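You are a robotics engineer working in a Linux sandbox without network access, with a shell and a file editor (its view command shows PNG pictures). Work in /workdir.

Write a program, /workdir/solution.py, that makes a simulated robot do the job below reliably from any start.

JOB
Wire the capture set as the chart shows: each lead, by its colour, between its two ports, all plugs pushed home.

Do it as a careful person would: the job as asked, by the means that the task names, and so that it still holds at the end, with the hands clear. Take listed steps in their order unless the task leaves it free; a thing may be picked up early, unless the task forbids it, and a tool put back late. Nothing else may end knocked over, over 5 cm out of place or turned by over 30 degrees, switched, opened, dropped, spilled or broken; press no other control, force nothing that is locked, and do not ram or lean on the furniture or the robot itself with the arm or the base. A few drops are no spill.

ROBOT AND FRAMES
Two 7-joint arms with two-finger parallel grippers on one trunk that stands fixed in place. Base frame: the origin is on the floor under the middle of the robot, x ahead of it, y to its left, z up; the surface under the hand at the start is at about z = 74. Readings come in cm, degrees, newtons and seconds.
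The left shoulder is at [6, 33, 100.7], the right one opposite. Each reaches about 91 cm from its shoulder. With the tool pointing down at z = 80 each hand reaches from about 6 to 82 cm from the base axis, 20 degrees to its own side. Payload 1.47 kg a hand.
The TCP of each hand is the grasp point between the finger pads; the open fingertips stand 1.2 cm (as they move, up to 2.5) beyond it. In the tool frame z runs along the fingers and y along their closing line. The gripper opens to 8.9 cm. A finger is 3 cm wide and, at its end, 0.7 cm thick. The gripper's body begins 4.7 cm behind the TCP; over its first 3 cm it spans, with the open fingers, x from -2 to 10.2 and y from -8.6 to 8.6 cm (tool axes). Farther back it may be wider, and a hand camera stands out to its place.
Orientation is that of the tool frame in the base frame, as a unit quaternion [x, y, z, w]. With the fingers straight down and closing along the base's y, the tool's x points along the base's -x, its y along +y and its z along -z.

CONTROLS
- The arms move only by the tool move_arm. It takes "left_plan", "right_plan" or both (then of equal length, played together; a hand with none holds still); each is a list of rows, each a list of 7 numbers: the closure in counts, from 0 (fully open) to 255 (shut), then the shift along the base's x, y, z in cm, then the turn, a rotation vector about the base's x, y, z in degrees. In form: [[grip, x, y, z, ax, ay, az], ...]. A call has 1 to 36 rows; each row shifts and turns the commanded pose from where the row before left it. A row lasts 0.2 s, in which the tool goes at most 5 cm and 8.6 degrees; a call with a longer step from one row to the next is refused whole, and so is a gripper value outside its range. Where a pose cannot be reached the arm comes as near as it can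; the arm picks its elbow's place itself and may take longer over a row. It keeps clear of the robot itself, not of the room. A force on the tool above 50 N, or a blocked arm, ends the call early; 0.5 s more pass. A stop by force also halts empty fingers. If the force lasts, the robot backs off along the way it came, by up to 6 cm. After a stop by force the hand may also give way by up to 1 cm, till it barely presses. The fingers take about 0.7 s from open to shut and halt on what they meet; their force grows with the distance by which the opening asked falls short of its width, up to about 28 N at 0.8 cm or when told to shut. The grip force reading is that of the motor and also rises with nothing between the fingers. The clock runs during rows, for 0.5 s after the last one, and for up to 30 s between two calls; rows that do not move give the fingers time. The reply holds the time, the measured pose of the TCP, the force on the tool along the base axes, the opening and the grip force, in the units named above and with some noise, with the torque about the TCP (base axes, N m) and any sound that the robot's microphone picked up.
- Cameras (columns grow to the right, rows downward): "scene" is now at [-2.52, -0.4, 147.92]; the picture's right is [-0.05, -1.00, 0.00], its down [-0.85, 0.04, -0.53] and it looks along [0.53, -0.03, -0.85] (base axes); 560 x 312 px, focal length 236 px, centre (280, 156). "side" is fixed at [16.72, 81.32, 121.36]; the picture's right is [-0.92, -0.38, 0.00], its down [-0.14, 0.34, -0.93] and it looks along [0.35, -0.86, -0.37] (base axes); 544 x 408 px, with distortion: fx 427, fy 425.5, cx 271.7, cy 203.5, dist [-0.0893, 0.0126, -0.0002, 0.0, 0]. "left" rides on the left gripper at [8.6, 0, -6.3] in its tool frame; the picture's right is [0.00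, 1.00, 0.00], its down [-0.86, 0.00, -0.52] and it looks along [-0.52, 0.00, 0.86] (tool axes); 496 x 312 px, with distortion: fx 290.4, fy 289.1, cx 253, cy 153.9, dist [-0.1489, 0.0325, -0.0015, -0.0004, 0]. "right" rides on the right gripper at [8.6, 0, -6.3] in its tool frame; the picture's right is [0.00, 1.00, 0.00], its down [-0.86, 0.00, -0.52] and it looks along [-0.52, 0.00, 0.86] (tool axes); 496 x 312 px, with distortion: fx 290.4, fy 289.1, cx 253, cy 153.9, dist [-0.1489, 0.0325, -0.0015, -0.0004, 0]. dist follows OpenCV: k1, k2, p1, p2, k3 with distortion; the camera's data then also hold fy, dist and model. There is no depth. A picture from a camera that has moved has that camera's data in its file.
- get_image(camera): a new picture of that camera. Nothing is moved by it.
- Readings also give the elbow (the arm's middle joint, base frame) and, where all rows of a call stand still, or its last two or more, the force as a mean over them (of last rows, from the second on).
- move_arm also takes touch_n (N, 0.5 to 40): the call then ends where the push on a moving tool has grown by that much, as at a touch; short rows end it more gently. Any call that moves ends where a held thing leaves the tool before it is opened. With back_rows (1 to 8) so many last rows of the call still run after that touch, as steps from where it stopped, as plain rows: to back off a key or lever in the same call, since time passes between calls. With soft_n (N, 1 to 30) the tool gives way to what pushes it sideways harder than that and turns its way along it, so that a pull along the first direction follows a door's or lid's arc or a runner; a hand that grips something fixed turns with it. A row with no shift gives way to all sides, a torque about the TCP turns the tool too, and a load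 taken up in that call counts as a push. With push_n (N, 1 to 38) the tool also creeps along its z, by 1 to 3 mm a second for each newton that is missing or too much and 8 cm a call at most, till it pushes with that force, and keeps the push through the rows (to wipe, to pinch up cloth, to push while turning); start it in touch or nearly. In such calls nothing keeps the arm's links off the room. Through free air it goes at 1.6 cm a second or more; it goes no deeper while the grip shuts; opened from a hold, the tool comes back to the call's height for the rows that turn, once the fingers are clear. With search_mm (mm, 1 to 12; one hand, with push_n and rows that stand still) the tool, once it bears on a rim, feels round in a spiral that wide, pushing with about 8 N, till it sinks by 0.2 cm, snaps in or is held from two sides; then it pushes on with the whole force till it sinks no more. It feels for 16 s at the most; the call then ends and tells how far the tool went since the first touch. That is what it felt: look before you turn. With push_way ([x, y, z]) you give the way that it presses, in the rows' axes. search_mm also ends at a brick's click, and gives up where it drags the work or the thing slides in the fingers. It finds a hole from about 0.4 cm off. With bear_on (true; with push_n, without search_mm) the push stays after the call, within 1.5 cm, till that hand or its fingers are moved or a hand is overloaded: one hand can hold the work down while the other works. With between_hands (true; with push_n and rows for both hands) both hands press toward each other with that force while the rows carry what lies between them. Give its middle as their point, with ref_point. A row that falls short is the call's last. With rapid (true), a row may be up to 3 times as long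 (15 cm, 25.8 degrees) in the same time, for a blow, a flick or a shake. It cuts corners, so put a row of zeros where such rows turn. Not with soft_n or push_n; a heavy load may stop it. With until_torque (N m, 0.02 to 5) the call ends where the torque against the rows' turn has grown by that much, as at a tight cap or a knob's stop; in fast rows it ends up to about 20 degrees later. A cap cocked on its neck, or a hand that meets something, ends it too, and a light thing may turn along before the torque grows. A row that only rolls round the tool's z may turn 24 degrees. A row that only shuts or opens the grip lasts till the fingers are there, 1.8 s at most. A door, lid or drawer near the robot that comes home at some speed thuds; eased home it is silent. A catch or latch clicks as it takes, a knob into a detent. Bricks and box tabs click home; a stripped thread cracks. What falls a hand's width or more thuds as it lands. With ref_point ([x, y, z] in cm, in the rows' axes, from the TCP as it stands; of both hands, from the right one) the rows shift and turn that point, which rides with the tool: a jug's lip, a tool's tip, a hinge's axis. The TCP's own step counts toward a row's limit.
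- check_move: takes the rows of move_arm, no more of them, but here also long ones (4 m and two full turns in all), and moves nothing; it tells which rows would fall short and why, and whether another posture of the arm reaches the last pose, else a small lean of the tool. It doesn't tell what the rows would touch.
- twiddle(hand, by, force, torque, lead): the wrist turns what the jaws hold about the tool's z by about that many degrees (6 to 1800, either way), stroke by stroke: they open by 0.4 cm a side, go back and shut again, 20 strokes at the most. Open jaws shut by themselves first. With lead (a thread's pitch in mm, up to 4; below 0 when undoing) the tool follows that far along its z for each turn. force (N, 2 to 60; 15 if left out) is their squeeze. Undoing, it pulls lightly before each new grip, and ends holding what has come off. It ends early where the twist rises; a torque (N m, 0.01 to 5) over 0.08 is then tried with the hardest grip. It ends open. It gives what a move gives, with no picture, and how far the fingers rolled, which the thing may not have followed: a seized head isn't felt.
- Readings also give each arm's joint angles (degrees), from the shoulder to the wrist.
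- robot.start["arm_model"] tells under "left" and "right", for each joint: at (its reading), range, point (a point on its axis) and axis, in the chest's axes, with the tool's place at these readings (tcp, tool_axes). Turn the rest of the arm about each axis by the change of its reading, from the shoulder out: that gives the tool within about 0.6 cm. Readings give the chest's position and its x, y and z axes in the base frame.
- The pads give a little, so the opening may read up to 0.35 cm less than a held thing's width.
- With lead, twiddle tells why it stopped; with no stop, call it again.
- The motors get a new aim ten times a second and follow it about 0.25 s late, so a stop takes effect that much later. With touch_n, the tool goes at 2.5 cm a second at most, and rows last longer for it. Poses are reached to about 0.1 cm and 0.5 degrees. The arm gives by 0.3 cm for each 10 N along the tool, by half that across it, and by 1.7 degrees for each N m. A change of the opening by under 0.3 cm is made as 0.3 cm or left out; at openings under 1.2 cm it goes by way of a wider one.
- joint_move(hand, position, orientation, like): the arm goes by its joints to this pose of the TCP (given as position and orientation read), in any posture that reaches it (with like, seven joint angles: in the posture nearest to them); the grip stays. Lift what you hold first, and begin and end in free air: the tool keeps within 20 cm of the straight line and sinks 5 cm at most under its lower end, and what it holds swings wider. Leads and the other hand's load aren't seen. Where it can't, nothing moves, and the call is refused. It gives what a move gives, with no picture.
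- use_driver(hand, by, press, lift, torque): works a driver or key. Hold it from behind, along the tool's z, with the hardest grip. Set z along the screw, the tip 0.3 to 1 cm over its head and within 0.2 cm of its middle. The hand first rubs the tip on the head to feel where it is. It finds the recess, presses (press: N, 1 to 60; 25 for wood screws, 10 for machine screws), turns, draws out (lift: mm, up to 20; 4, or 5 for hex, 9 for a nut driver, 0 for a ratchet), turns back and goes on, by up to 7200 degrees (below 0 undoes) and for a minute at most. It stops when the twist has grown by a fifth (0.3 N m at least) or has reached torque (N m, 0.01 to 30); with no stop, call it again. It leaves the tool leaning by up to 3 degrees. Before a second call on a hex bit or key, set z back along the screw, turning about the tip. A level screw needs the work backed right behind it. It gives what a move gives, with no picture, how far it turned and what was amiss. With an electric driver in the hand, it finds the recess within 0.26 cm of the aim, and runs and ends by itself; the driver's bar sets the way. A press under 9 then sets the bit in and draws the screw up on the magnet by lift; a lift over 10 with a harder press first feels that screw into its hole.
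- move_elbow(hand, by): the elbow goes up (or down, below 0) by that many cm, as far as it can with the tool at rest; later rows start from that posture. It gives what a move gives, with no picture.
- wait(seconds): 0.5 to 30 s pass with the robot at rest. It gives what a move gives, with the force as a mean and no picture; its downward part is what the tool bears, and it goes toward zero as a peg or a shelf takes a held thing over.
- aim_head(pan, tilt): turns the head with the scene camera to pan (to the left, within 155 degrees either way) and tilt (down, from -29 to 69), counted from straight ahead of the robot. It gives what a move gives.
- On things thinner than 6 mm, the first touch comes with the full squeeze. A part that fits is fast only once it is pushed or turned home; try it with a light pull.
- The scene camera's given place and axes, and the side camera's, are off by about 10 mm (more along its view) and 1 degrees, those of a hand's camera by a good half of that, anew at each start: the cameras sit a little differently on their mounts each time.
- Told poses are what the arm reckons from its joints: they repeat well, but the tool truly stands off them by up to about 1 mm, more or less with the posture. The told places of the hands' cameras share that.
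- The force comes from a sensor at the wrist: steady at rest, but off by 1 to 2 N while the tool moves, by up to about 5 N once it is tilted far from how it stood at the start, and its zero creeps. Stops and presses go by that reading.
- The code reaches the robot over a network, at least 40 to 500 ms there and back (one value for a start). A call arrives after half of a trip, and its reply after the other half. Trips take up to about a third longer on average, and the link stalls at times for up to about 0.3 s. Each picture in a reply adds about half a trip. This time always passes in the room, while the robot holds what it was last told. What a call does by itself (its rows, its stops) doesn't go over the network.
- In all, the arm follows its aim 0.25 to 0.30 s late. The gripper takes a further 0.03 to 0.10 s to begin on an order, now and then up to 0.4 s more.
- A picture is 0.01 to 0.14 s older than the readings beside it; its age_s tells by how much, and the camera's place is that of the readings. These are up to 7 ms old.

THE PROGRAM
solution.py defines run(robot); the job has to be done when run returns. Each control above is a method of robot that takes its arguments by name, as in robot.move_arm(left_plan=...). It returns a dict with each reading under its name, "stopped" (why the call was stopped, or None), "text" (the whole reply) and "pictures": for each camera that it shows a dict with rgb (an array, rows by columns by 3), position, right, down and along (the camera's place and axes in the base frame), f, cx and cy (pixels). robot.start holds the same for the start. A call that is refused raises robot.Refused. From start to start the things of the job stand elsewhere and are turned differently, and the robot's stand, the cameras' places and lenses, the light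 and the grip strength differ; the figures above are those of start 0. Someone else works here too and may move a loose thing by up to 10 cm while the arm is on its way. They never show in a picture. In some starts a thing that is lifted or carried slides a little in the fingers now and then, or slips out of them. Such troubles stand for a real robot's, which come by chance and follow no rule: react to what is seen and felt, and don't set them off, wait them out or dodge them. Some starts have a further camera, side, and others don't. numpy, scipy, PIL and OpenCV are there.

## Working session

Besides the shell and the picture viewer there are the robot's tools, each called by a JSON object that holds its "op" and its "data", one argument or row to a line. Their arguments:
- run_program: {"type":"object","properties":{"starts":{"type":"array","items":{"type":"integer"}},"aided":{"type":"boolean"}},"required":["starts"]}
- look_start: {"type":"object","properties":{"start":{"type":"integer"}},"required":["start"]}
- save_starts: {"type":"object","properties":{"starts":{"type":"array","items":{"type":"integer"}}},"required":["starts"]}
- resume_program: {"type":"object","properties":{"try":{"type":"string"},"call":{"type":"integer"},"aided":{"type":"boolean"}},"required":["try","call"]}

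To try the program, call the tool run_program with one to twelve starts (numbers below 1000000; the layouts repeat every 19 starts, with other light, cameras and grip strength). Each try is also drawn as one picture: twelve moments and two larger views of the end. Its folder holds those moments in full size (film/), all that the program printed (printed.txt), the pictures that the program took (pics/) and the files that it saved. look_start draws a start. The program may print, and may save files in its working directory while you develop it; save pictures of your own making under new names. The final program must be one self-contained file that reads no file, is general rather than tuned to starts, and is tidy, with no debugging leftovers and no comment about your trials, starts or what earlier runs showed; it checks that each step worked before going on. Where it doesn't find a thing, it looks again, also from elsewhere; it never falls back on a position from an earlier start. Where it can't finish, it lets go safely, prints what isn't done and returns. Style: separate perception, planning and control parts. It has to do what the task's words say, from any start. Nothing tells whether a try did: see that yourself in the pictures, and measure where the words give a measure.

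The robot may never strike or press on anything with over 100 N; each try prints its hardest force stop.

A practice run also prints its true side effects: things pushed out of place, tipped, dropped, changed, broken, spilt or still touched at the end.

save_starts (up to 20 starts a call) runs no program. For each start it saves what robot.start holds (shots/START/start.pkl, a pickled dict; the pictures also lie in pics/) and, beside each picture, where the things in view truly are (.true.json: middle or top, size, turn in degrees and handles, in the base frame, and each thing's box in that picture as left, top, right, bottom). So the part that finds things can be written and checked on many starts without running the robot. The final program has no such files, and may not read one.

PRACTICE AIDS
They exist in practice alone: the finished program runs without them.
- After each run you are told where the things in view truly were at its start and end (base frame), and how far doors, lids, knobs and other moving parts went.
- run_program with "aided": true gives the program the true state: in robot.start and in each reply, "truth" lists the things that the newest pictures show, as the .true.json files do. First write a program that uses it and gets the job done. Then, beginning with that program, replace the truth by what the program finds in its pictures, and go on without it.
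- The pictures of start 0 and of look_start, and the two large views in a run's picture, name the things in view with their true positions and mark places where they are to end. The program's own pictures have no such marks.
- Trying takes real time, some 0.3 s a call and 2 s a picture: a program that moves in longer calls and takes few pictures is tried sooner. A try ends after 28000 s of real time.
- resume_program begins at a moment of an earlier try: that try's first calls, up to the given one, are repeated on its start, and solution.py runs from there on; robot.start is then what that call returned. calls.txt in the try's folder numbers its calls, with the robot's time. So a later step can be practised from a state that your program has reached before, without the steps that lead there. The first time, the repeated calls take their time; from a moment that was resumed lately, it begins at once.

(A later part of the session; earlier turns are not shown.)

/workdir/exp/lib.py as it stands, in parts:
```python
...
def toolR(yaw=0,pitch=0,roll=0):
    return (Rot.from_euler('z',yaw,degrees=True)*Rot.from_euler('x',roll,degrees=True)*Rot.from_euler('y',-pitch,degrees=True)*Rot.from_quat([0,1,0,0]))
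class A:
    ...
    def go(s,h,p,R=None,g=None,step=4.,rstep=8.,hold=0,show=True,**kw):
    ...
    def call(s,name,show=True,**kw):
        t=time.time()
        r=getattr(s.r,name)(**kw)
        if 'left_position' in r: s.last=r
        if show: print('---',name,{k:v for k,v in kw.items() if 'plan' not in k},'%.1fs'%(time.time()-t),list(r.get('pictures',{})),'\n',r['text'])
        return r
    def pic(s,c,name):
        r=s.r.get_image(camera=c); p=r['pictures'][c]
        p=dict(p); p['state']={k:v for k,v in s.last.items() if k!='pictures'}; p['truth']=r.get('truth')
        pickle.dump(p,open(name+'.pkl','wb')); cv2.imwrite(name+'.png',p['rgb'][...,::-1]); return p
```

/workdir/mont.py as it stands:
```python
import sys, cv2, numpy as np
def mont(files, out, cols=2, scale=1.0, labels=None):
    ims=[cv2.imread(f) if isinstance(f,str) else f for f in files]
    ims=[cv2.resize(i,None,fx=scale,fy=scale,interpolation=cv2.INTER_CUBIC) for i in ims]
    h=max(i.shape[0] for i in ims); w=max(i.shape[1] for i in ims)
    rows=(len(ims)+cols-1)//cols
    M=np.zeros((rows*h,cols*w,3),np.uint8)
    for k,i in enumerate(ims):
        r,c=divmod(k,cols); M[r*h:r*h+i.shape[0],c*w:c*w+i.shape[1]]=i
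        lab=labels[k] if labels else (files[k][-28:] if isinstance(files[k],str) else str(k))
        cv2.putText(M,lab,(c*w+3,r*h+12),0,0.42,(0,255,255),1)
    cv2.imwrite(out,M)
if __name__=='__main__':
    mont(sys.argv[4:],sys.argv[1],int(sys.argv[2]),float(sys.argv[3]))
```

View /workdir/v/a.png

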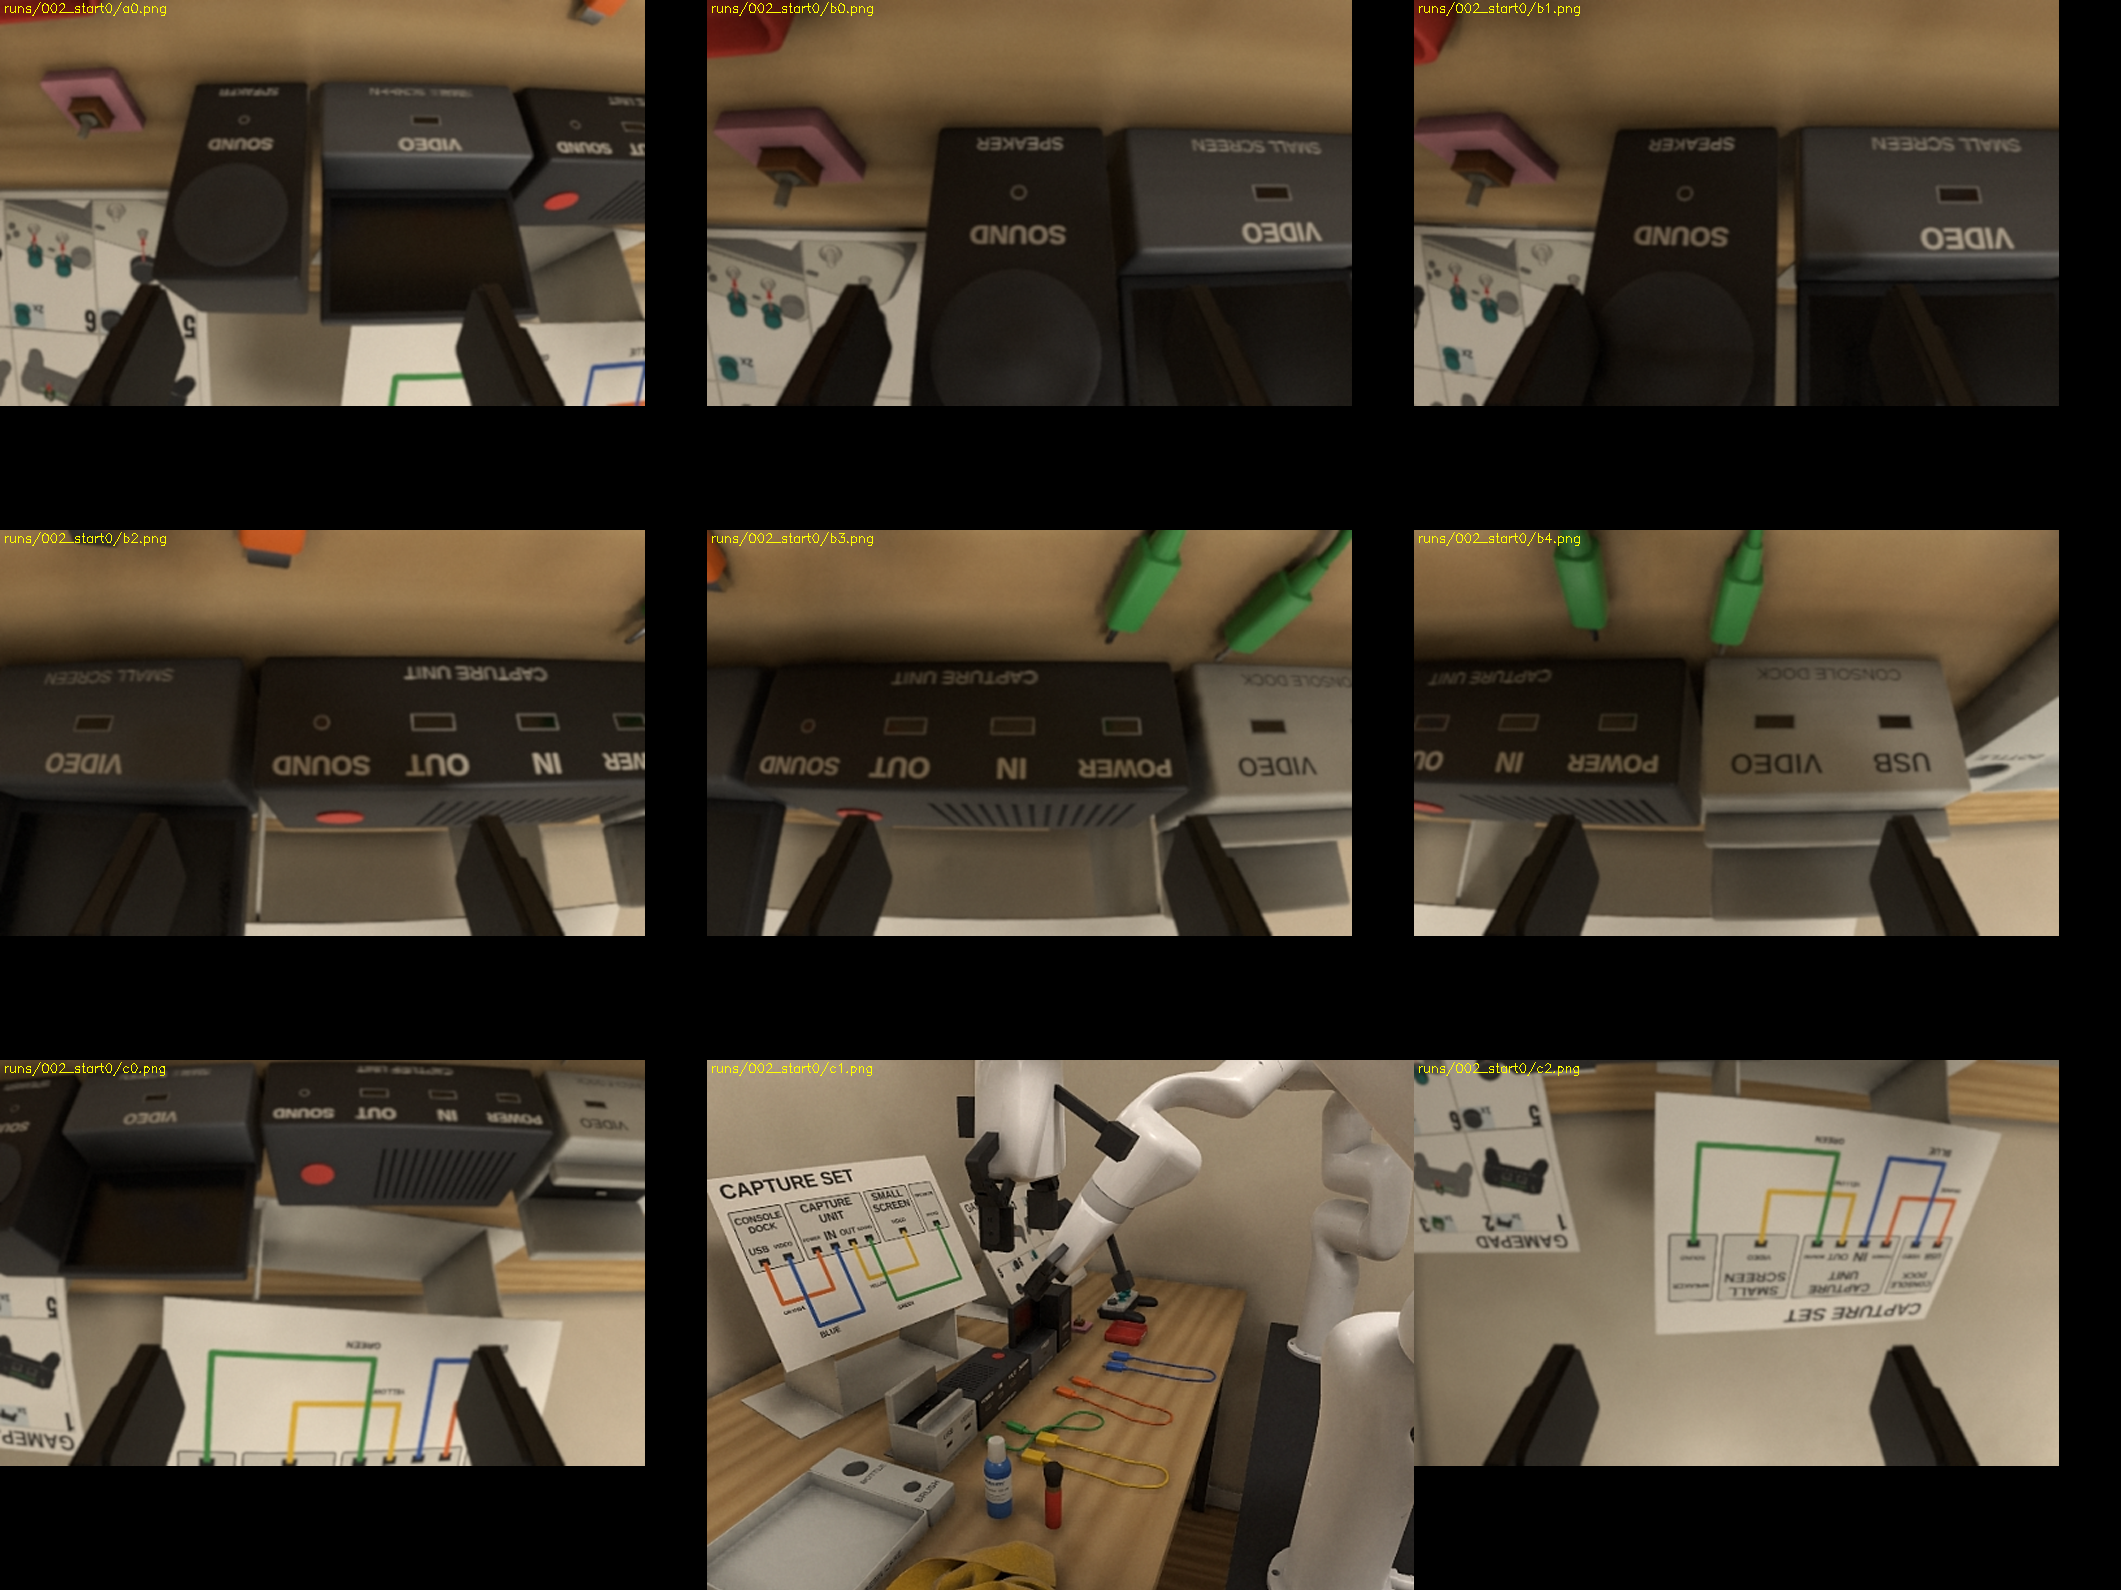

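View /workdir/runs/002_start0/film.png

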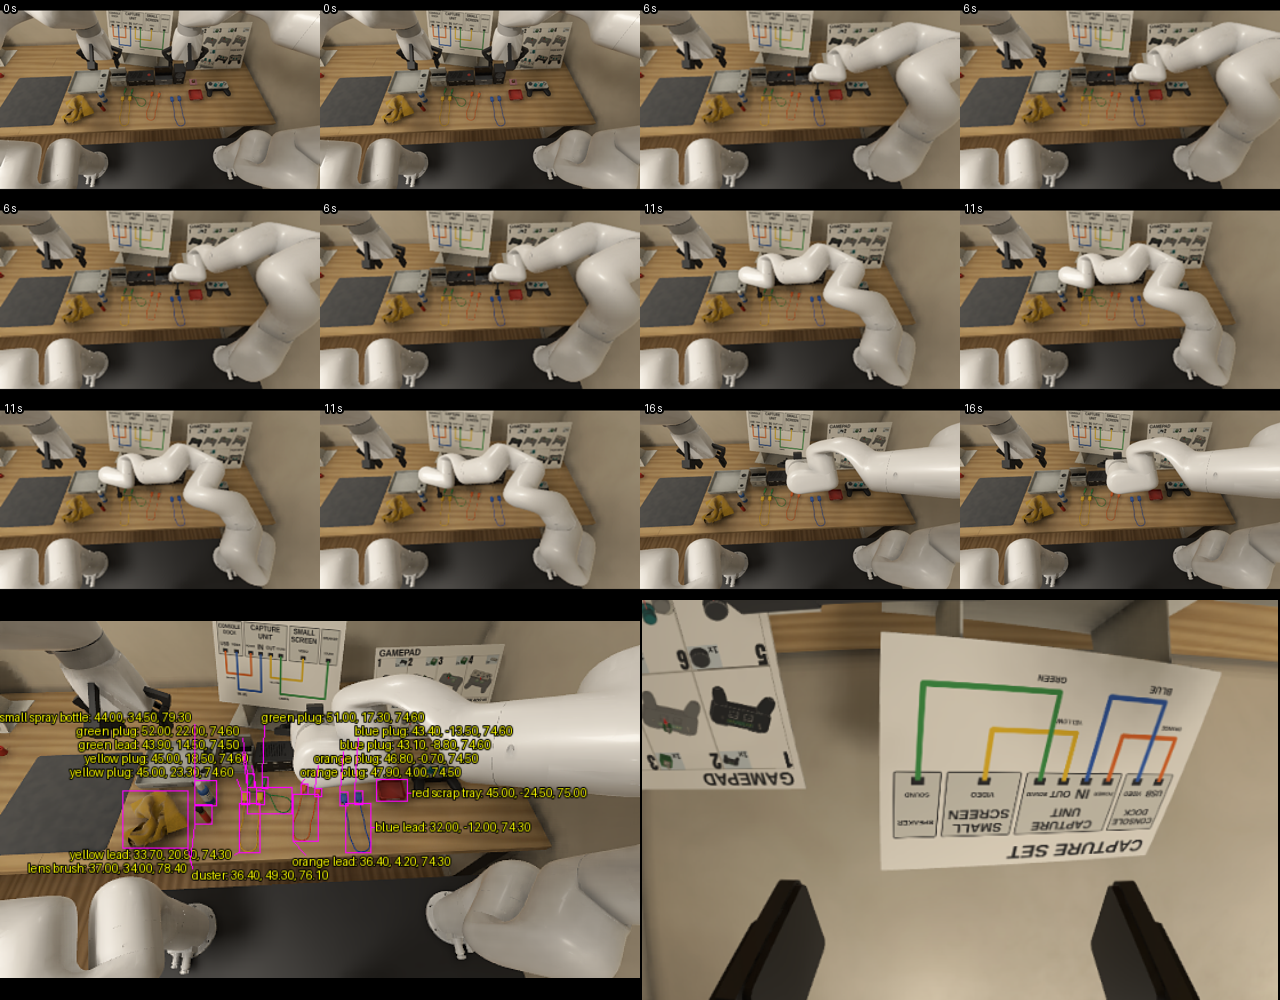

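```bash
cd /workdir; cat > exp/geo.py <<'E'
import numpy as np, cv2, pickle
def load(f): return pickle.load(open(f,'rb'))
def KD(p): return np.array([[p['f'],0,p['cx']],[0,p.get('fy',p['f']),p['cy']],[0,0,1.]]), np.array(p.get('dist',[0]*5),float)
def Rm(p): return np.array([p['right'],p['down'],p['along']],float)
def proj(p,X):
    X=np.asarray(X,float); c=(X-p['position'])@Rm(p).T
    x=c[...,0]/c[...,2]; y=c[...,1]/c[...,2]; K,D=KD(p); r2=x*x+y*y
    k=1+D[0]*r2+D[1]*r2*r2+D[4]*r2**3
    xd=x*k+2*D[2]*x*y+D[3]*(r2+2*x*x); yd=y*k+D[2]*(r2+2*y*y)+2*D[3]*x*y
    return np.stack([K[0,0]*xd+K[0,2],K[1,1]*yd+K[1,2]],-1)
def ray(p,uv):
    K,D=KD(p); n=cv2.undistortPoints(np.asarray(uv,float).reshape(-1,1,2),K,D).reshape(-1,2)
    d=np.c_[n,np.ones(len(n))]@Rm(p); return d/np.linalg.norm(d,axis=1)[:,None]
def hit(p,uv,ax,v):
    d=ray(p,uv); return p['position']+d*((v-p['position'][ax])/d[:,ax])[:,None]
def warp(p,o,eu,ev,w,h):
    u,v=np.meshgrid(np.arange(w),np.arange(h)); X=np.asarray(o)+u[...,None]*np.asarray(eu)+v[...,None]*np.asarray(ev)
    m=proj(p,X).astype(np.float32); return cv2.remap(p['rgb'],m[...,0],m[...,1],cv2.INTER_CUBIC)
def tri(obs):
    A=np.zeros((3,3)); b=np.zeros(3)
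    for p,uv in obs:
        d=ray(p,uv)[0]; M=np.eye(3)-np.outer(d,d); A+=M; b+=M@p['position']
    return np.linalg.solve(A,b)
E
cat > t1.py <<'E'
import sys; sys.path.insert(0,'exp')
from geo import *
D='runs/002_start0/'
P={n:load(D+n+'.pkl') for n in 'a0 b0 b1 b2 b3 b4 c0'.split()}
def px(n,x,y):
    k='a0 b0 b1 b2 b3 b4 c0'.split().index(n); return P[n],np.array([x-(k%3)*707,y-(k//3)*530])/1.3
print('spk',tri([px('a0',244,119),px('b0',1018,192),px('b1',1685,193),px('c0',14,1108)]))
print('scr',tri([px('a0',426,120),px('b0',1272,193),px('b2',94,723),px('c0',156,1098)]))
print('snd',tri([px('a0',575,125),px('b2',322,722),px('b3',808,726),px('c0',304,1092)]))
print('out',tri([px('b2',433,721),px('b3',906,725),px('c0',374,1093)]))
print('in',tri([px('b2',537,721),px('b3',1012,725),px('b4',1518,722),px('c0',443,1095)]))
print('pow',tri([px('b3',1121,725),px('b4',1618,722),px('c0',508,1098)]))
print('vid',tri([px('b3',1268,726),px('b4',1775,722),px('c0',595,1104)]))
ims=[]
for n,p in P.items():
    im=warp(p,[56,32,82],[0,-.03,0],[0,0,-.03],1800,290)
    im=(255*(im/255.)**0.6).astype(np.uint8)
    ims.append(im)
cv2.imwrite('v/a.png',np.vstack(ims[:1]+ims[1:2]+ims[3:])[...,::-1])
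E
python3 t1.py
```

```text
spk [ 55.39080422 -14.82034362  77.14450089]
scr [55.44637962 -4.54390279 77.14544836]
snd [55.42168707  4.64937094 77.15072183]
out [55.45675883  8.84992261 77.1186173 ]
in [55.41988897 13.03574555 77.1571238 ]
pow [55.41972318 17.24392973 77.15943787]
vid [55.38167204 23.33912514 77.19652958]
```

View /workdir/v/a.png

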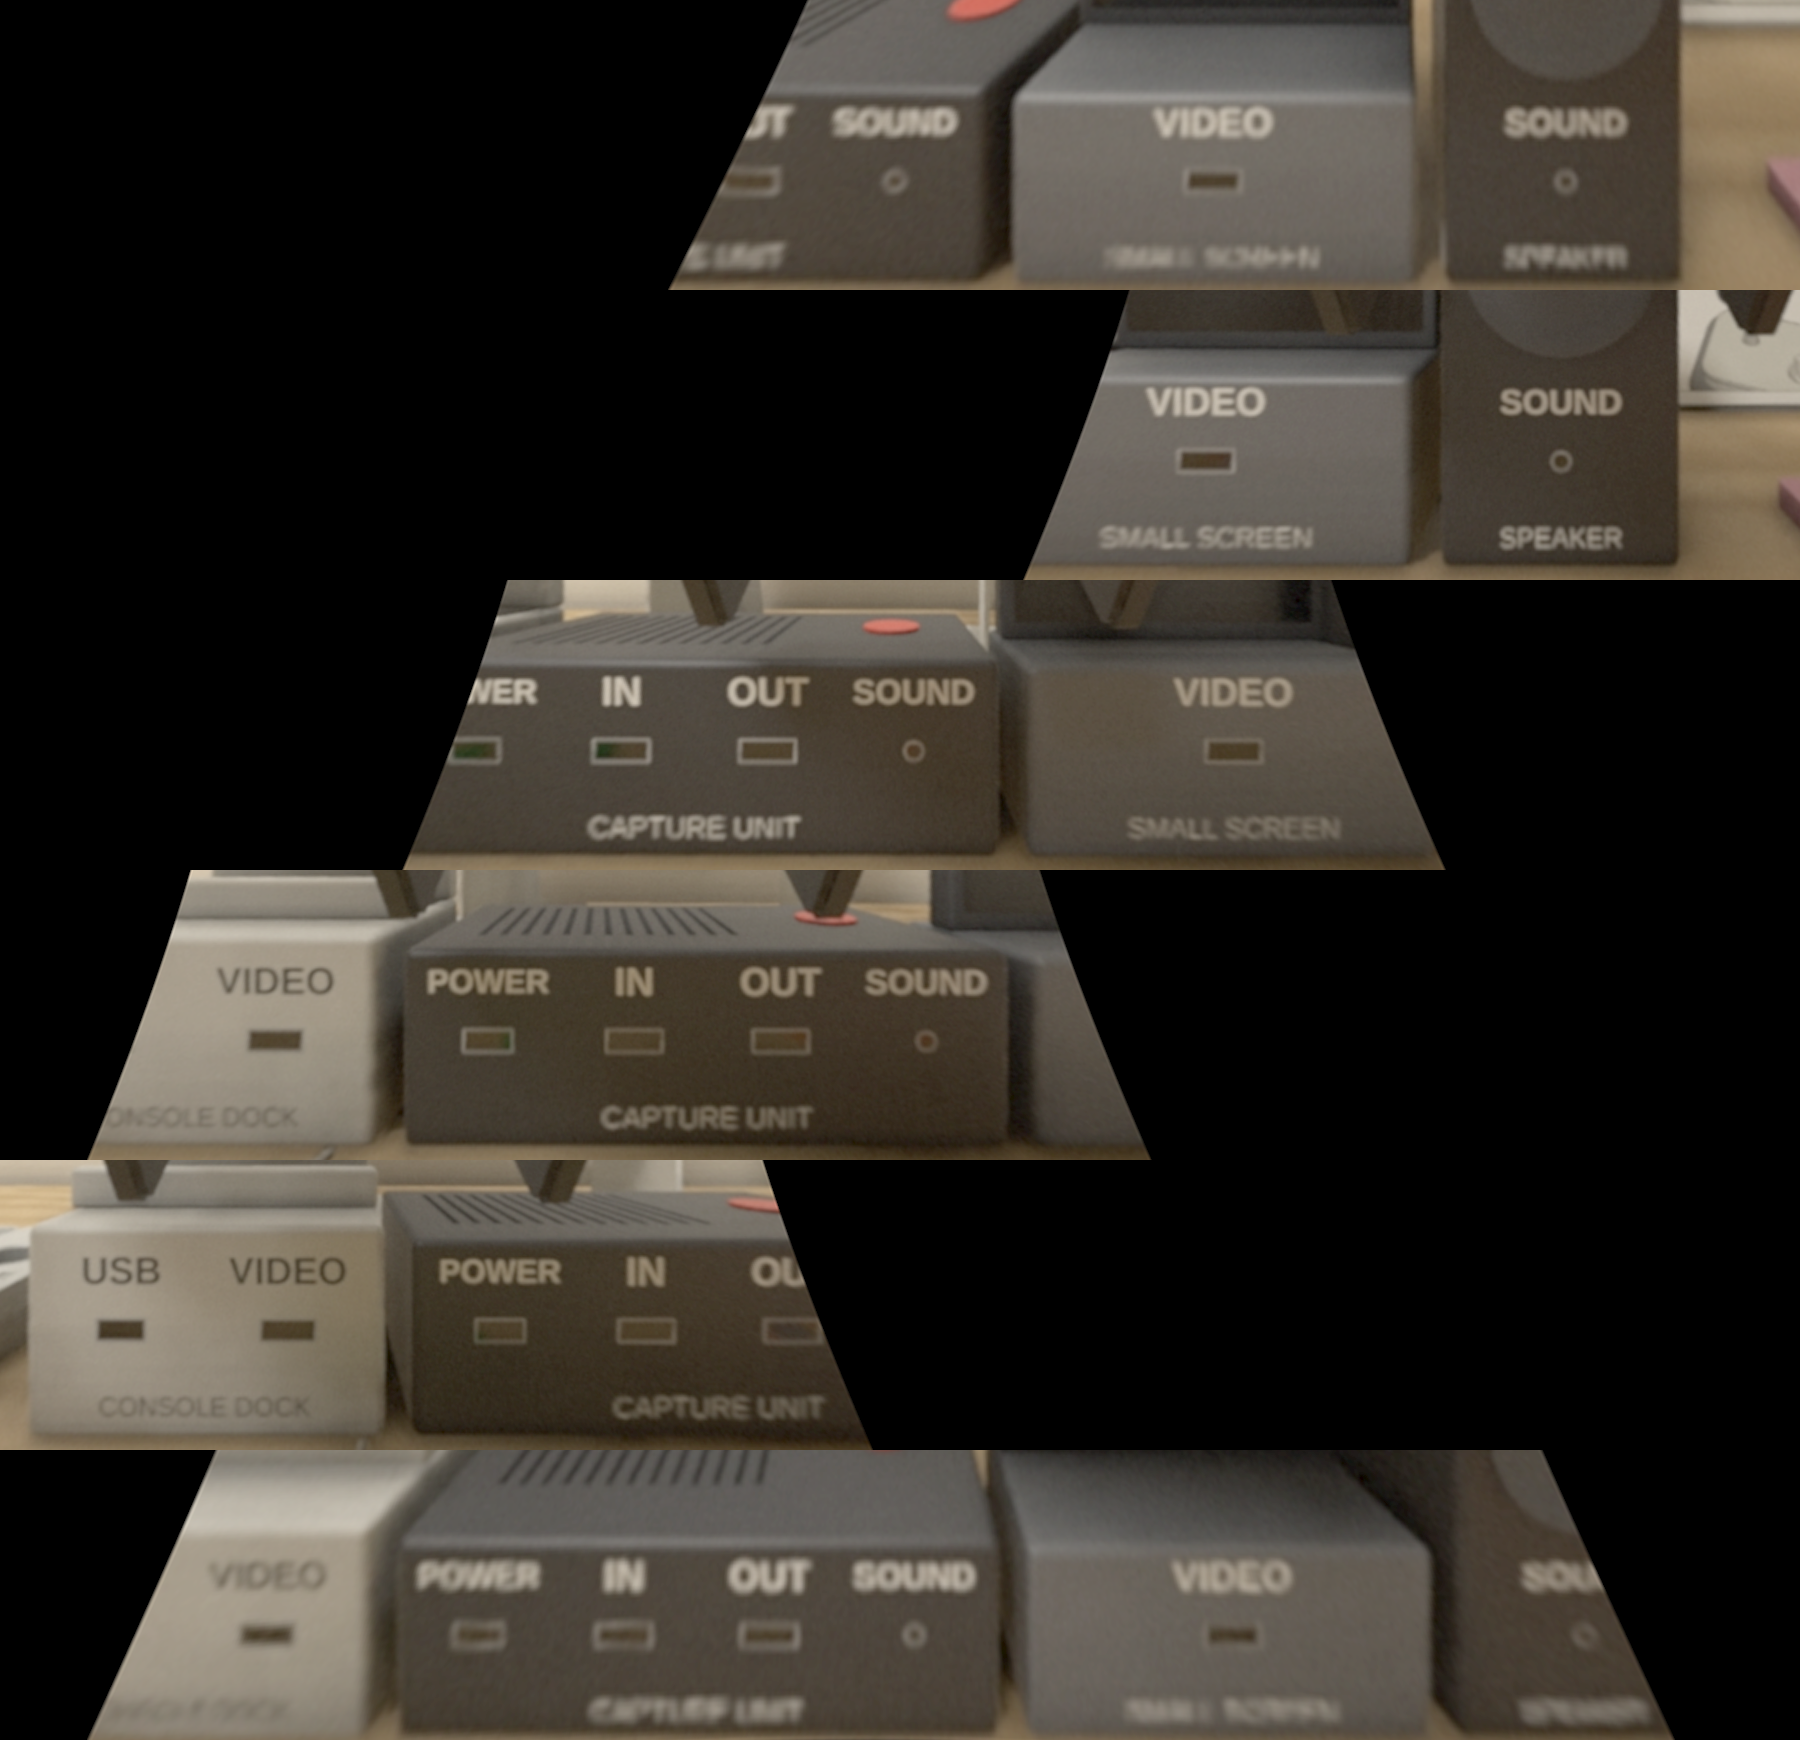

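```bash
cd /workdir; cat >> exp/lib.py <<'E'
def brief(r,h):
    print('t',r.get('clock'),'pos',r[h+'_position'],'F',r[h+'_contact_force'],'M',r[h+'_moment'],'gap',r[h+'_finger_gap'],'gf',r[h+'_grasp_force'],'stopped',r['stopped'],{k:v for k,v in r.items() if not k.startswith(('left','right','chest','head','truth','pict','text','clock','stopped'))})
    extra=[l for l in r['text'].split('\n') if not l.startswith(('left','right','chest','head','clock'))]
    if extra: print('   ',extra)
E
cat exp/lib.py > solution.py; cat >> solution.py <<'E'
def run(robot):
    a=A(robot); h='right'
    a.go('left',[40,35,110],toolR(),show=False)
    for pitch in (0,15):
      for g in (0,100,150,180,210,255):
        a.go(h,[36,-22,79],toolR(0,pitch),g=g,hold=3,show=False)
        r=a.go(h,[36,-22,74.5],step=0.3,touch_n=2,show=False)
        print(pitch,g); brief(r,h)
        r=a.call('wait',seconds=0.5,show=False); brief(r,h)
    a.go(h,[40,-5,92],toolR(0,0),g=190,hold=3,show=False)
    # left camera looks at right hand from its side
    R=toolR(-90,45)
    a.go('left',[40,12,96],R,show=False); brief(a.last,'left')
    a.pic('left','a0'); a.pic('right','a1')
    a.go(h,[40,-5,92],toolR(90,0),g=190,hold=3,show=False)
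    a.pic('left','a2')
    a.go(h,[40,-5,92],toolR(90,0),g=255,hold=3,show=False)
    a.pic('right','a3');a.pic('left','a4')
    a.go(h,[40,-5,92],toolR(90,0),g=140,hold=3,show=False)
    a.pic('right','a5');a.pic('left','a6')
    a.go(h,[40,-5,86],toolR(0,0),g=190,hold=3,show=False)
    a.go('left',[40,20,100],R,show=False)
    a.pic('left','a7')
E
```

```text
(no output)
```

{"op": "run_program", "data": {
  "starts": [0],
  "aided": true
}}

```text
start 0: the program ran to its end; ended at 85 s after 52 calls; force stops 0; side effects: none; picture: runs/003_start0/film.png
truly, at the start (base frame, cm): orange lead middle [36.4, 4.2, 74.3]; orange plug middle [47.9, 4.0, 74.5], turned -103.0 degrees; orange plug middle [46.8, -0.7, 74.5], turned -103.0 degrees; blue lead middle [32.0, -12.0, 74.3]; blue plug middle [43.1, -8.8, 74.6], turned -86.0 degrees; blue plug middle [43.4, -13.5, 74.6], turned -86.0 degrees; yellow lead middle [33.7, 20.9, 74.3]; yellow plug middle [45.0, 23.3, 74.6], turned -90.0 degrees; yellow plug middle [45.0, 18.5, 74.6], turned -90.0 degrees; green lead middle [43.9, 14.5, 74.5]; green plug middle [52.0, 22.0, 74.6], turned -103.0 degrees; green plug middle [51.0, 17.3, 74.6], turned -101.0 degrees; lens brush middle [37.0, 34.0, 78.4], turned -90.0 degrees; small spray bottle middle [44.0, 34.5, 79.3], turned -90.0 degrees; red scrap tray middle [45.0, -24.5, 75.0], turned -90.0 degrees; worn stick module middle [56.0, -25.0, 76.0], turned -90.0 degrees
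truly, at the end (base frame, cm): orange lead middle [36.4, 4.2, 74.3]; orange plug middle [47.9, 4.0, 74.5], turned -103.0 degrees; orange plug middle [46.8, -0.7, 74.5], turned -103.0 degrees; blue lead middle [32.0, -12.0, 74.3]; blue plug middle [43.1, -8.8, 74.6], turned -86.0 degrees; blue plug middle [43.4, -13.5, 74.6], turned -86.0 degrees; yellow lead middle [33.7, 20.9, 74.3]; yellow plug middle [45.0, 23.3, 74.6], turned -90.0 degrees; yellow plug middle [45.0, 18.5, 74.6], turned -90.0 degrees; green lead middle [43.9, 14.5, 74.5]; green plug middle [52.0, 22.0, 74.6], turned -103.0 degrees; green plug middle [51.0, 17.3, 74.6], turned -101.0 degrees; red scrap tray middle [45.0, -24.5, 75.0], turned -90.0 degrees; lens brush middle [37.0, 34.0, 78.4], turned -90.0 degrees; small spray bottle middle [44.0, 34.5, 79.3], turned -90.0 degrees; worn stick module middle [56.0, -25.0, 76.0], turned -90.0 degrees
ked; the commanded pose now lies on the row's line, as far along as the tool got"]
t 46.1 pos [36.0, -21.97, 76.54] F [-0.7, 0.0, 0.7] M [0.03, -0.07, 0.0] gap 5.41 gf 0.1 stopped None {}
15 150
t 50.1 pos [35.94, -22.03, 76.74] F [-0.8, -0.7, 1.8] M [0.02, -0.07, 0.02] gap 3.67 gf 0.1 stopped stopped in row 10 (right hand): the force on the tool changed by as much as was asked; the commanded pose now lies on the row's line, as far along as the tool got {}
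    ["stopped in row 10 (right hand): the force on the tool changed by as much as was asked; the commanded pose now lies on the row's line, as far along as the tool got"]
t 51.1 pos [35.94, -22.03, 76.74] F [-0.4, -0.3, 0.7] M [0.02, -0.11, -0.01] gap 3.67 gf 0.1 stopped None {}
15 180
t 55.0 pos [36.02, -22.02, 76.81] F [-0.7, -0.3, 1.9] M [-0.01, -0.02, -0.01] gap 2.57 gf 0.0 stopped stopped in row 9 (right hand): the force on the tool changed by as much as was asked; the commanded pose now lies on the row's line, as far along as the tool got {}
    ["stopped in row 9 (right hand): the force on the tool changed by as much as was asked; the commanded pose now lies on the row's line, as far along as the tool got"]
t 56.0 pos [36.02, -22.02, 76.81] F [-0.3, 0.0, 0.7] M [-0.02, -0.06, -0.02] gap 2.57 gf 0.0 stopped None {}
15 210
t 59.8 pos [35.94, -21.96, 76.83] F [-0.5, -0.4, 2.0] M [0.02, -0.08, 0.01] gap 1.56 gf 0.0 stopped stopped in row 9 (right hand): the force on the tool changed by as much as was asked; the commanded pose now lies on the row's line, as far along as the tool got {}
    ["stopped in row 9 (right hand): the force on the tool changed by as much as was asked; the commanded pose now lies on the row's line, as far along as the tool got"]
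t 60.9 pos [35.96, -21.96, 76.83] F [-2.1, -0.2, 3.4] M [0.0, -0.02, -0.01] gap 1.56 gf 0.0 stopped None {}
15 255
t 64.8 pos [36.08, -22.02, 76.76] F [-0.8, -0.5, 1.1] M [0.02, -0.08, 0.0] gap 0.0 gf 23.0 stopped stopped in row 10 (right hand): the force on the tool changed by as much as was asked; the commanded pose now lies on the row's line, as far along as the tool got {}
    ["stopped in row 10 (right hand): the force on the tool changed by as much as was asked; the commanded pose now lies on the row's line, as far along as the tool got"]
t 65.9 pos [36.08, -22.02, 76.77] F [-0.7, 0.0, 0.2] M [0.01, -0.13, -0.01] gap 0.0 gf 22.8 stopped None {}
t 71.4 pos [39.92, 17.21, 99.28] F [1.3, -0.6, 0.7] M [0.13, 0.15, -0.1] gap 8.87 gf 0.0 stopped None {}
```

```bash
cd /workdir; grep -v '^    ' runs/003_start0/printed.txt | cut -c1-130 | grep -v 'stopped stopped'; python3 mont.py v/a.png 3 1.3 $(find runs/003_start0 -name '[abc][0-9].png' | sort)
```

```text
0 0
t 9.2 pos [35.94, -22.02, 75.22] F [-0.2, 0.2, 0.7] M [-0.03, -0.03, 0.01] gap 8.87 gf 0.3 stopped None {}
0 100
t 14.6 pos [36.07, -22.0, 76.23] F [0.0, -0.1, 0.4] M [0.03, -0.04, 0.0] gap 5.36 gf 0.3 stopped None {}
0 150
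t 19.7 pos [36.0, -21.99, 76.46] F [0.2, 0.3, 0.2] M [-0.04, -0.01, 0.0] gap 3.67 gf 0.0 stopped None {}
0 180
t 24.9 pos [36.01, -22.06, 76.52] F [0.2, -0.1, 0.4] M [-0.01, 0.03, 0.0] gap 2.69 gf 0.1 stopped None {}
0 210
t 29.9 pos [35.98, -21.93, 76.55] F [-0.2, -0.2, 0.0] M [0.04, -0.03, 0.0] gap 1.56 gf 0.1 stopped None {}
0 255
t 35.0 pos [36.03, -22.02, 76.42] F [0.0, -0.1, 0.4] M [0.03, -0.01, 0.0] gap 0.0 gf 22.3 stopped None {}
15 0
t 40.9 pos [35.97, -21.99, 75.58] F [-0.4, -0.3, 0.5] M [0.06, -0.08, 0.0] gap 8.87 gf 0.2 stopped None {}
15 100
t 46.1 pos [36.0, -21.97, 76.54] F [-0.7, 0.0, 0.7] M [0.03, -0.07, 0.0] gap 5.41 gf 0.1 stopped None {}
15 150
t 51.1 pos [35.94, -22.03, 76.74] F [-0.4, -0.3, 0.7] M [0.02, -0.11, -0.01] gap 3.67 gf 0.1 stopped None {}
15 180
t 56.0 pos [36.02, -22.02, 76.81] F [-0.3, 0.0, 0.7] M [-0.02, -0.06, -0.02] gap 2.57 gf 0.0 stopped None {}
15 210
t 60.9 pos [35.96, -21.96, 76.83] F [-2.1, -0.2, 3.4] M [0.0, -0.02, -0.01] gap 1.56 gf 0.0 stopped None {}
15 255
t 65.9 pos [36.08, -22.02, 76.77] F [-0.7, 0.0, 0.2] M [0.01, -0.13, -0.01] gap 0.0 gf 22.8 stopped None {}
t 71.4 pos [39.92, 17.21, 99.28] F [1.3, -0.6, 0.7] M [0.13, 0.15, -0.1] gap 8.87 gf 0.0 stopped None {}
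```

View /workdir/v/a.png

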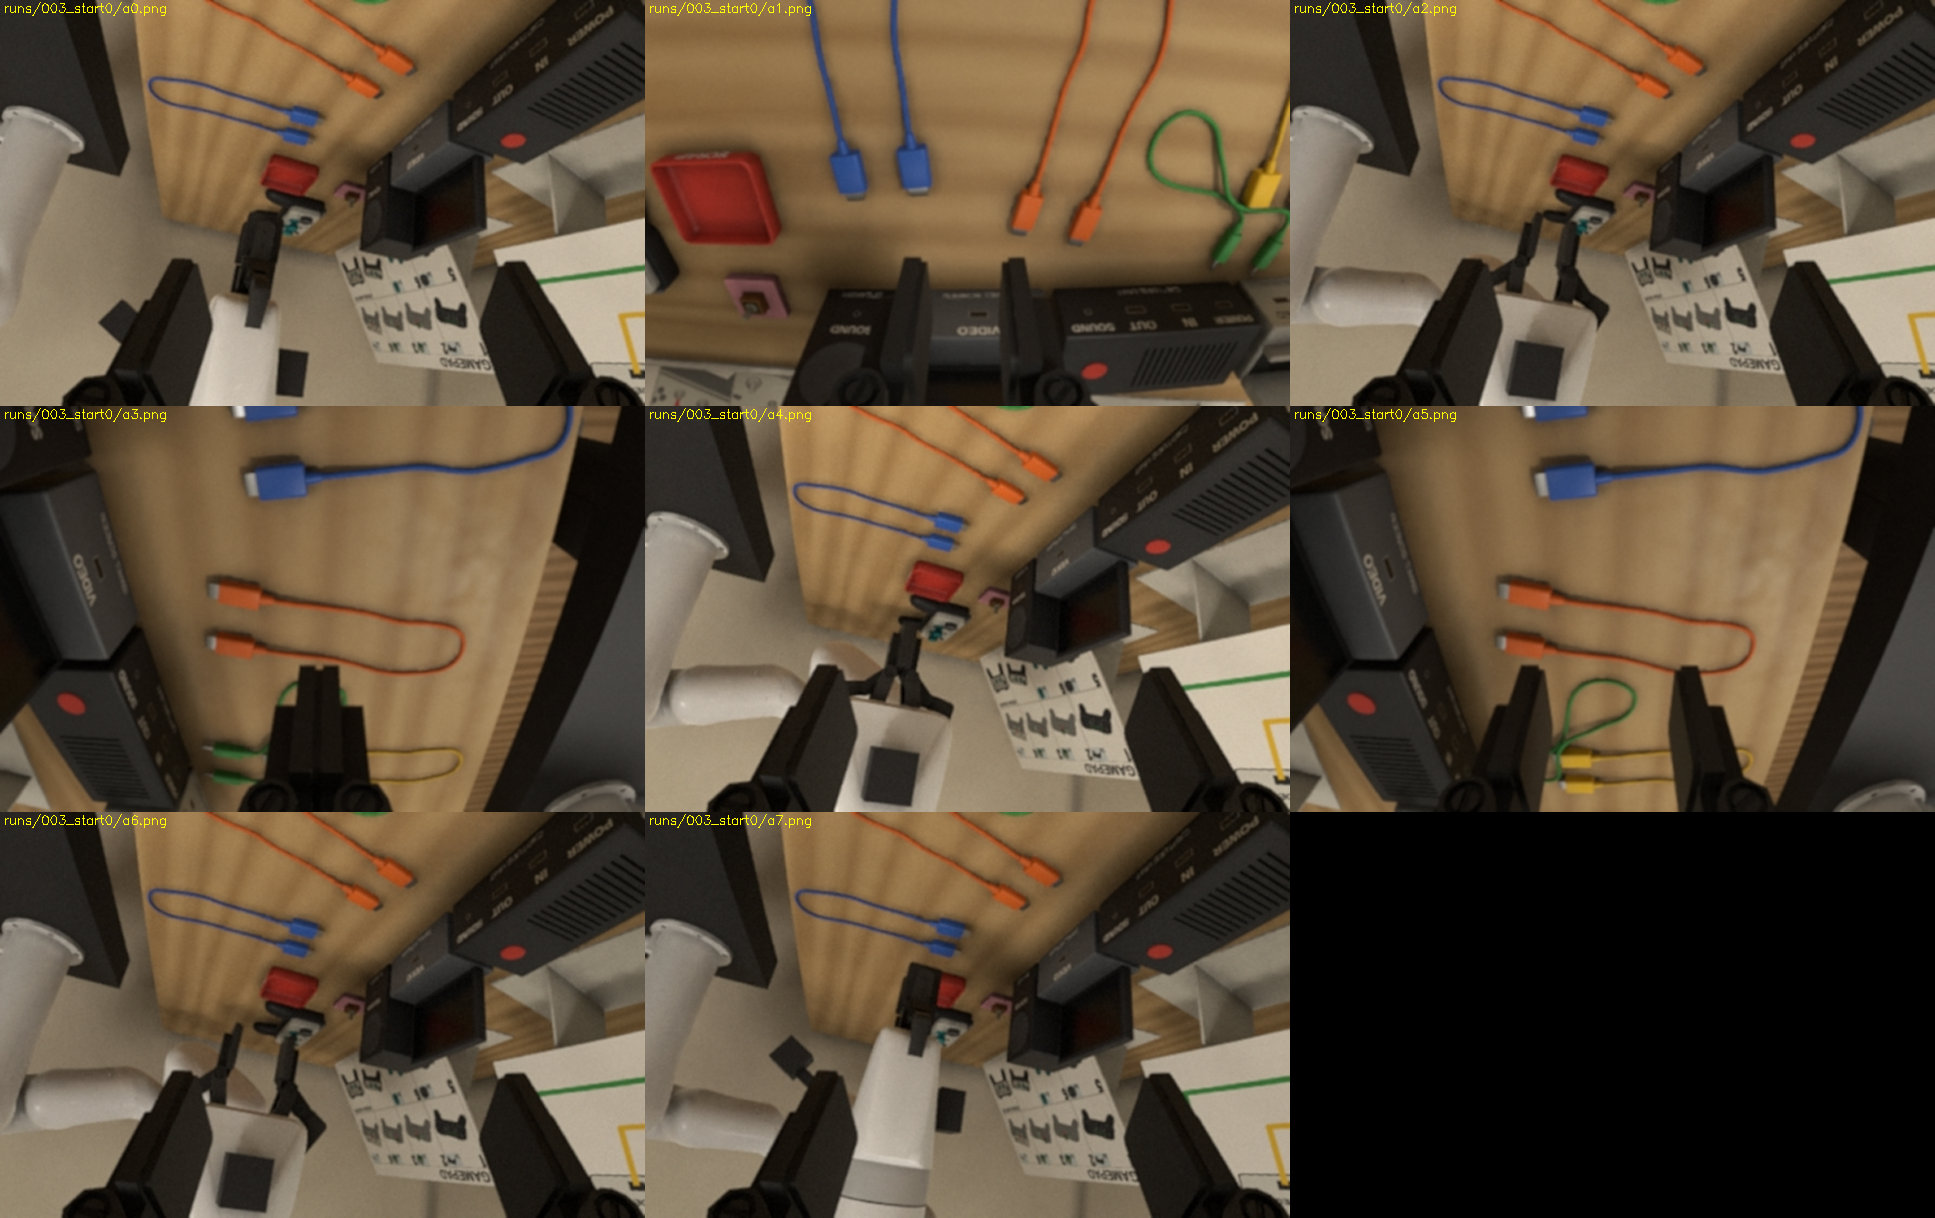

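```bash
cd /workdir; cat >> exp/lib.py <<'E'
def plugs(r,col=None):
    return [(t['name'],t['centre'],t['yaw'],t['tilt'],t['foot_top_z']) for t in r['truth'] if 'plug' in t['name'] and (col is None or col in t['name'])]
E
cat exp/lib.py > solution.py; cat >> solution.py <<'E'
def run(robot):
    a=A(robot); h='right'
    a.go('left',[40,35,110],toolR(),show=False)
    c=np.array([43.1,-8.8]); yaw=4
    u=np.array([np.cos(np.radians(yaw)),np.sin(np.radians(yaw))])
    p=c-1.3*u
    R=toolR(yaw,15)
    a.go(h,[*p,83],R,g=150,hold=2,show=False); a.pic(h,'a0')
    a.go(h,[*p,76.95],R,step=1,hold=1,show=False); brief(a.last,h); a.pic(h,'a1')
    a.go(h,[*p,76.95],R,g=255,hold=3,show=False); brief(a.last,h); a.pic(h,'a2')
    a.go(h,[*p,81],R,step=1,hold=2,show=False); brief(a.last,h); print(plugs(a.pic(h,'a3'),'blue'))
    R=toolR(0,15)
    a.go(h,[47,13.03,81],R,step=1.5,hold=2,show=False); brief(a.last,h); print(plugs(a.pic(h,'a4'),'blue'))
    a.go(h,[51,13.03,79.35],R,step=1,hold=2,show=False); brief(a.last,h); print(plugs(a.pic(h,'a5'),'blue'))
    a.pic('side','a6')
    a.go(h,[51.8,13.03,79.35],R,step=1,hold=2,show=False); brief(a.last,h)
    for i in range(16):
        r=a.call('move_arm',right_plan=[[255,0.1,0,0,0,0,0]]+[[255,0,0,0,0,0,0]]*2,show=False); brief(r,h)
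        if r['right_contact_force'][0]<-30: break
    print(plugs(a.pic(h,'a7'),'blue'))
    a.pic('side','a8')
E
```

```text
(no output)
```

{"op": "run_program", "data": {
  "starts": [0],
  "aided": true
}}

```text
start 0: the program ran to its end; ended at 37 s after 33 calls; force stops 0; side effects: cap blue lead a is still touched; picture: runs/004_start0/film.png
truly, at the start (base frame, cm): orange lead middle [36.4, 4.2, 74.3]; orange plug middle [47.9, 4.0, 74.5], turned -103.0 degrees; orange plug middle [46.8, -0.7, 74.5], turned -103.0 degrees; blue lead middle [32.0, -12.0, 74.3]; blue plug middle [43.1, -8.8, 74.6], turned -86.0 degrees; blue plug middle [43.4, -13.5, 74.6], turned -86.0 degrees; yellow lead middle [33.7, 20.9, 74.3]; yellow plug middle [45.0, 23.3, 74.6], turned -90.0 degrees; yellow plug middle [45.0, 18.5, 74.6], turned -90.0 degrees; green lead middle [43.9, 14.5, 74.5]; green plug middle [52.0, 22.0, 74.6], turned -103.0 degrees; green plug middle [51.0, 17.3, 74.6], turned -101.0 degrees; lens brush middle [37.0, 34.0, 78.4], turned -90.0 degrees; small spray bottle middle [44.0, 34.5, 79.3], turned -90.0 degrees; red scrap tray middle [45.0, -24.5, 75.0], turned -90.0 degrees; worn stick module middle [56.0, -25.0, 76.0], turned -90.0 degrees
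truly, at the end (base frame, cm): orange lead middle [36.4, 4.2, 74.3]; orange plug middle [47.9, 4.0, 74.5], turned -103.0 degrees; orange plug middle [46.8, -0.7, 74.5], turned -103.0 degrees; blue lead middle [40.4, 4.9, 75.1]; blue plug middle [53.0, 13.3, 76.9], turned -90.0 degrees; blue plug middle [43.3, -11.5, 74.6], turned -160.0 degrees; yellow lead middle [33.7, 20.9, 74.3]; yellow plug middle [45.0, 23.3, 74.6], turned -90.0 degrees; yellow plug middle [45.0, 18.5, 74.6], turned -90.0 degrees; green lead middle [43.9, 14.5, 74.5]; green plug middle [52.0, 22.0, 74.6], turned -103.0 degrees; green plug middle [51.0, 17.3, 74.6], turned -101.0 degrees; small spray bottle middle [44.0, 34.5, 79.3], turned -90.0 degrees; lens brush middle [37.0, 34.0, 78.4], turned -90.0 degrees; caddy middle [59.5, 47.2, 75.4], turned -90.0 degrees; wiring chart middle [83.3, 10.5, 92.8], turned -103.0 degrees
e plug', [43.4, -13.5, 74.6], -86.0, 90, [74.0, 75.2])]
t 14.0 pos [46.94, 13.07, 81.05] F [-0.2, -0.3, -0.2] M [0.04, -0.04, 0.01] gap 2.12 gf 27.4 stopped None {}
[('blue plug', [48.2, 13.0, 78.8], -90.0, 90, [78.1, 79.4]), ('blue plug', [43.5, -12.3, 74.6], -153.0, 90, [74.0, 75.2])]
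t 16.1 pos [50.98, 12.95, 79.35] F [-0.7, 0.2, -0.4] M [-0.03, -0.12, -0.01] gap 2.12 gf 28.0 stopped None {}
[('blue plug', [52.2, 13.0, 77.1], -90.0, 90, [76.4, 77.7]), ('blue plug', [43.3, -11.6, 74.6], -158.0, 90, [74.0, 75.2])]
t 17.5 pos [51.8, 13.04, 79.35] F [-0.6, -0.2, -0.2] M [0.03, -0.1, 0.01] gap 2.12 gf 28.1 stopped None {}
t 18.7 pos [51.83, 13.05, 79.36] F [-2.8, -0.1, 0.0] M [0.0, -0.06, -0.02] gap 2.12 gf 27.7 stopped None {}
t 19.9 pos [51.83, 13.06, 79.37] F [-5.2, -0.9, 0.9] M [-0.03, -0.01, -0.06] gap 2.12 gf 27.6 stopped None {}
t 21.1 pos [51.83, 13.08, 79.35] F [-6.5, -1.5, 1.2] M [-0.04, 0.06, -0.08] gap 2.12 gf 27.6 stopped None {}
t 22.3 pos [51.83, 13.1, 79.34] F [-8.3, -2.2, 1.6] M [-0.01, 0.03, -0.1] gap 2.07 gf 27.8 stopped None {}
t 23.5 pos [51.84, 13.14, 79.3] F [-10.0, -2.5, 1.7] M [-0.02, 0.03, -0.12] gap 2.07 gf 27.6 stopped None {}
t 24.7 pos [51.84, 13.14, 79.31] F [-10.8, -1.7, 1.0] M [-0.03, 0.07, -0.11] gap 2.07 gf 27.6 stopped None {}
t 25.9 pos [51.84, 13.14, 79.31] F [-12.4, -2.0, 1.9] M [-0.08, 0.13, -0.14] gap 2.07 gf 27.9 stopped None {}
t 27.3 pos [51.85, 13.14, 79.32] F [-14.5, -3.1, 2.5] M [-0.03, 0.12, -0.14] gap 2.07 gf 28.1 stopped None {}
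t 28.5 pos [51.85, 13.15, 79.32] F [-16.3, -3.5, 3.3] M [-0.08, 0.13, -0.17] gap 2.12 gf 27.3 stopped None {}
t 29.7 pos [51.84, 13.16, 79.32] F [-18.5, -5.3, 5.6] M [-0.05, 0.16, -0.19] gap 2.12 gf 27.9 stopped None {}
t 30.9 pos [51.85, 13.16, 79.32] F [-20.4, -5.7, 6.4] M [-0.09, 0.16, -0.22] gap 2.12 gf 28.6 stopped None {}
t 32.1 pos [51.85, 13.28, 79.21] F [-20.6, -4.6, 4.8] M [-0.12, 0.25, -0.14] gap 2.12 gf 28.5 stopped None {}
t 33.3 pos [51.86, 13.29, 79.2] F [-20.5, -4.5, 4.5] M [-0.12, 0.25, -0.14] gap 2.12 gf 28.0 stopped None {}
t 34.5 pos [51.86, 13.3, 79.2] F [-22.7, -4.5, 4.6] M [-0.12, 0.34, -0.17] gap 2.12 gf 27.3 stopped None {}
t 35.7 pos [51.87, 13.31, 79.2] F [-24.5, -5.1, 5.3] M [-0.13, 0.34, -0.19] gap 2.12 gf 28.2 stopped None {}
t 36.9 pos [51.87, 13.32, 79.19] F [-26.0, -5.9, 5.8] M [-0.14, 0.38, -0.21] gap 2.12 gf 27.8 stopped None {}
[('blue plug', [53.0, 13.3, 76.9], -90.0, 88, [76.2, 77.5]), ('blue plug', [43.3, -11.5, 74.6], -160.0, 90, [74.0, 75.2])]
```

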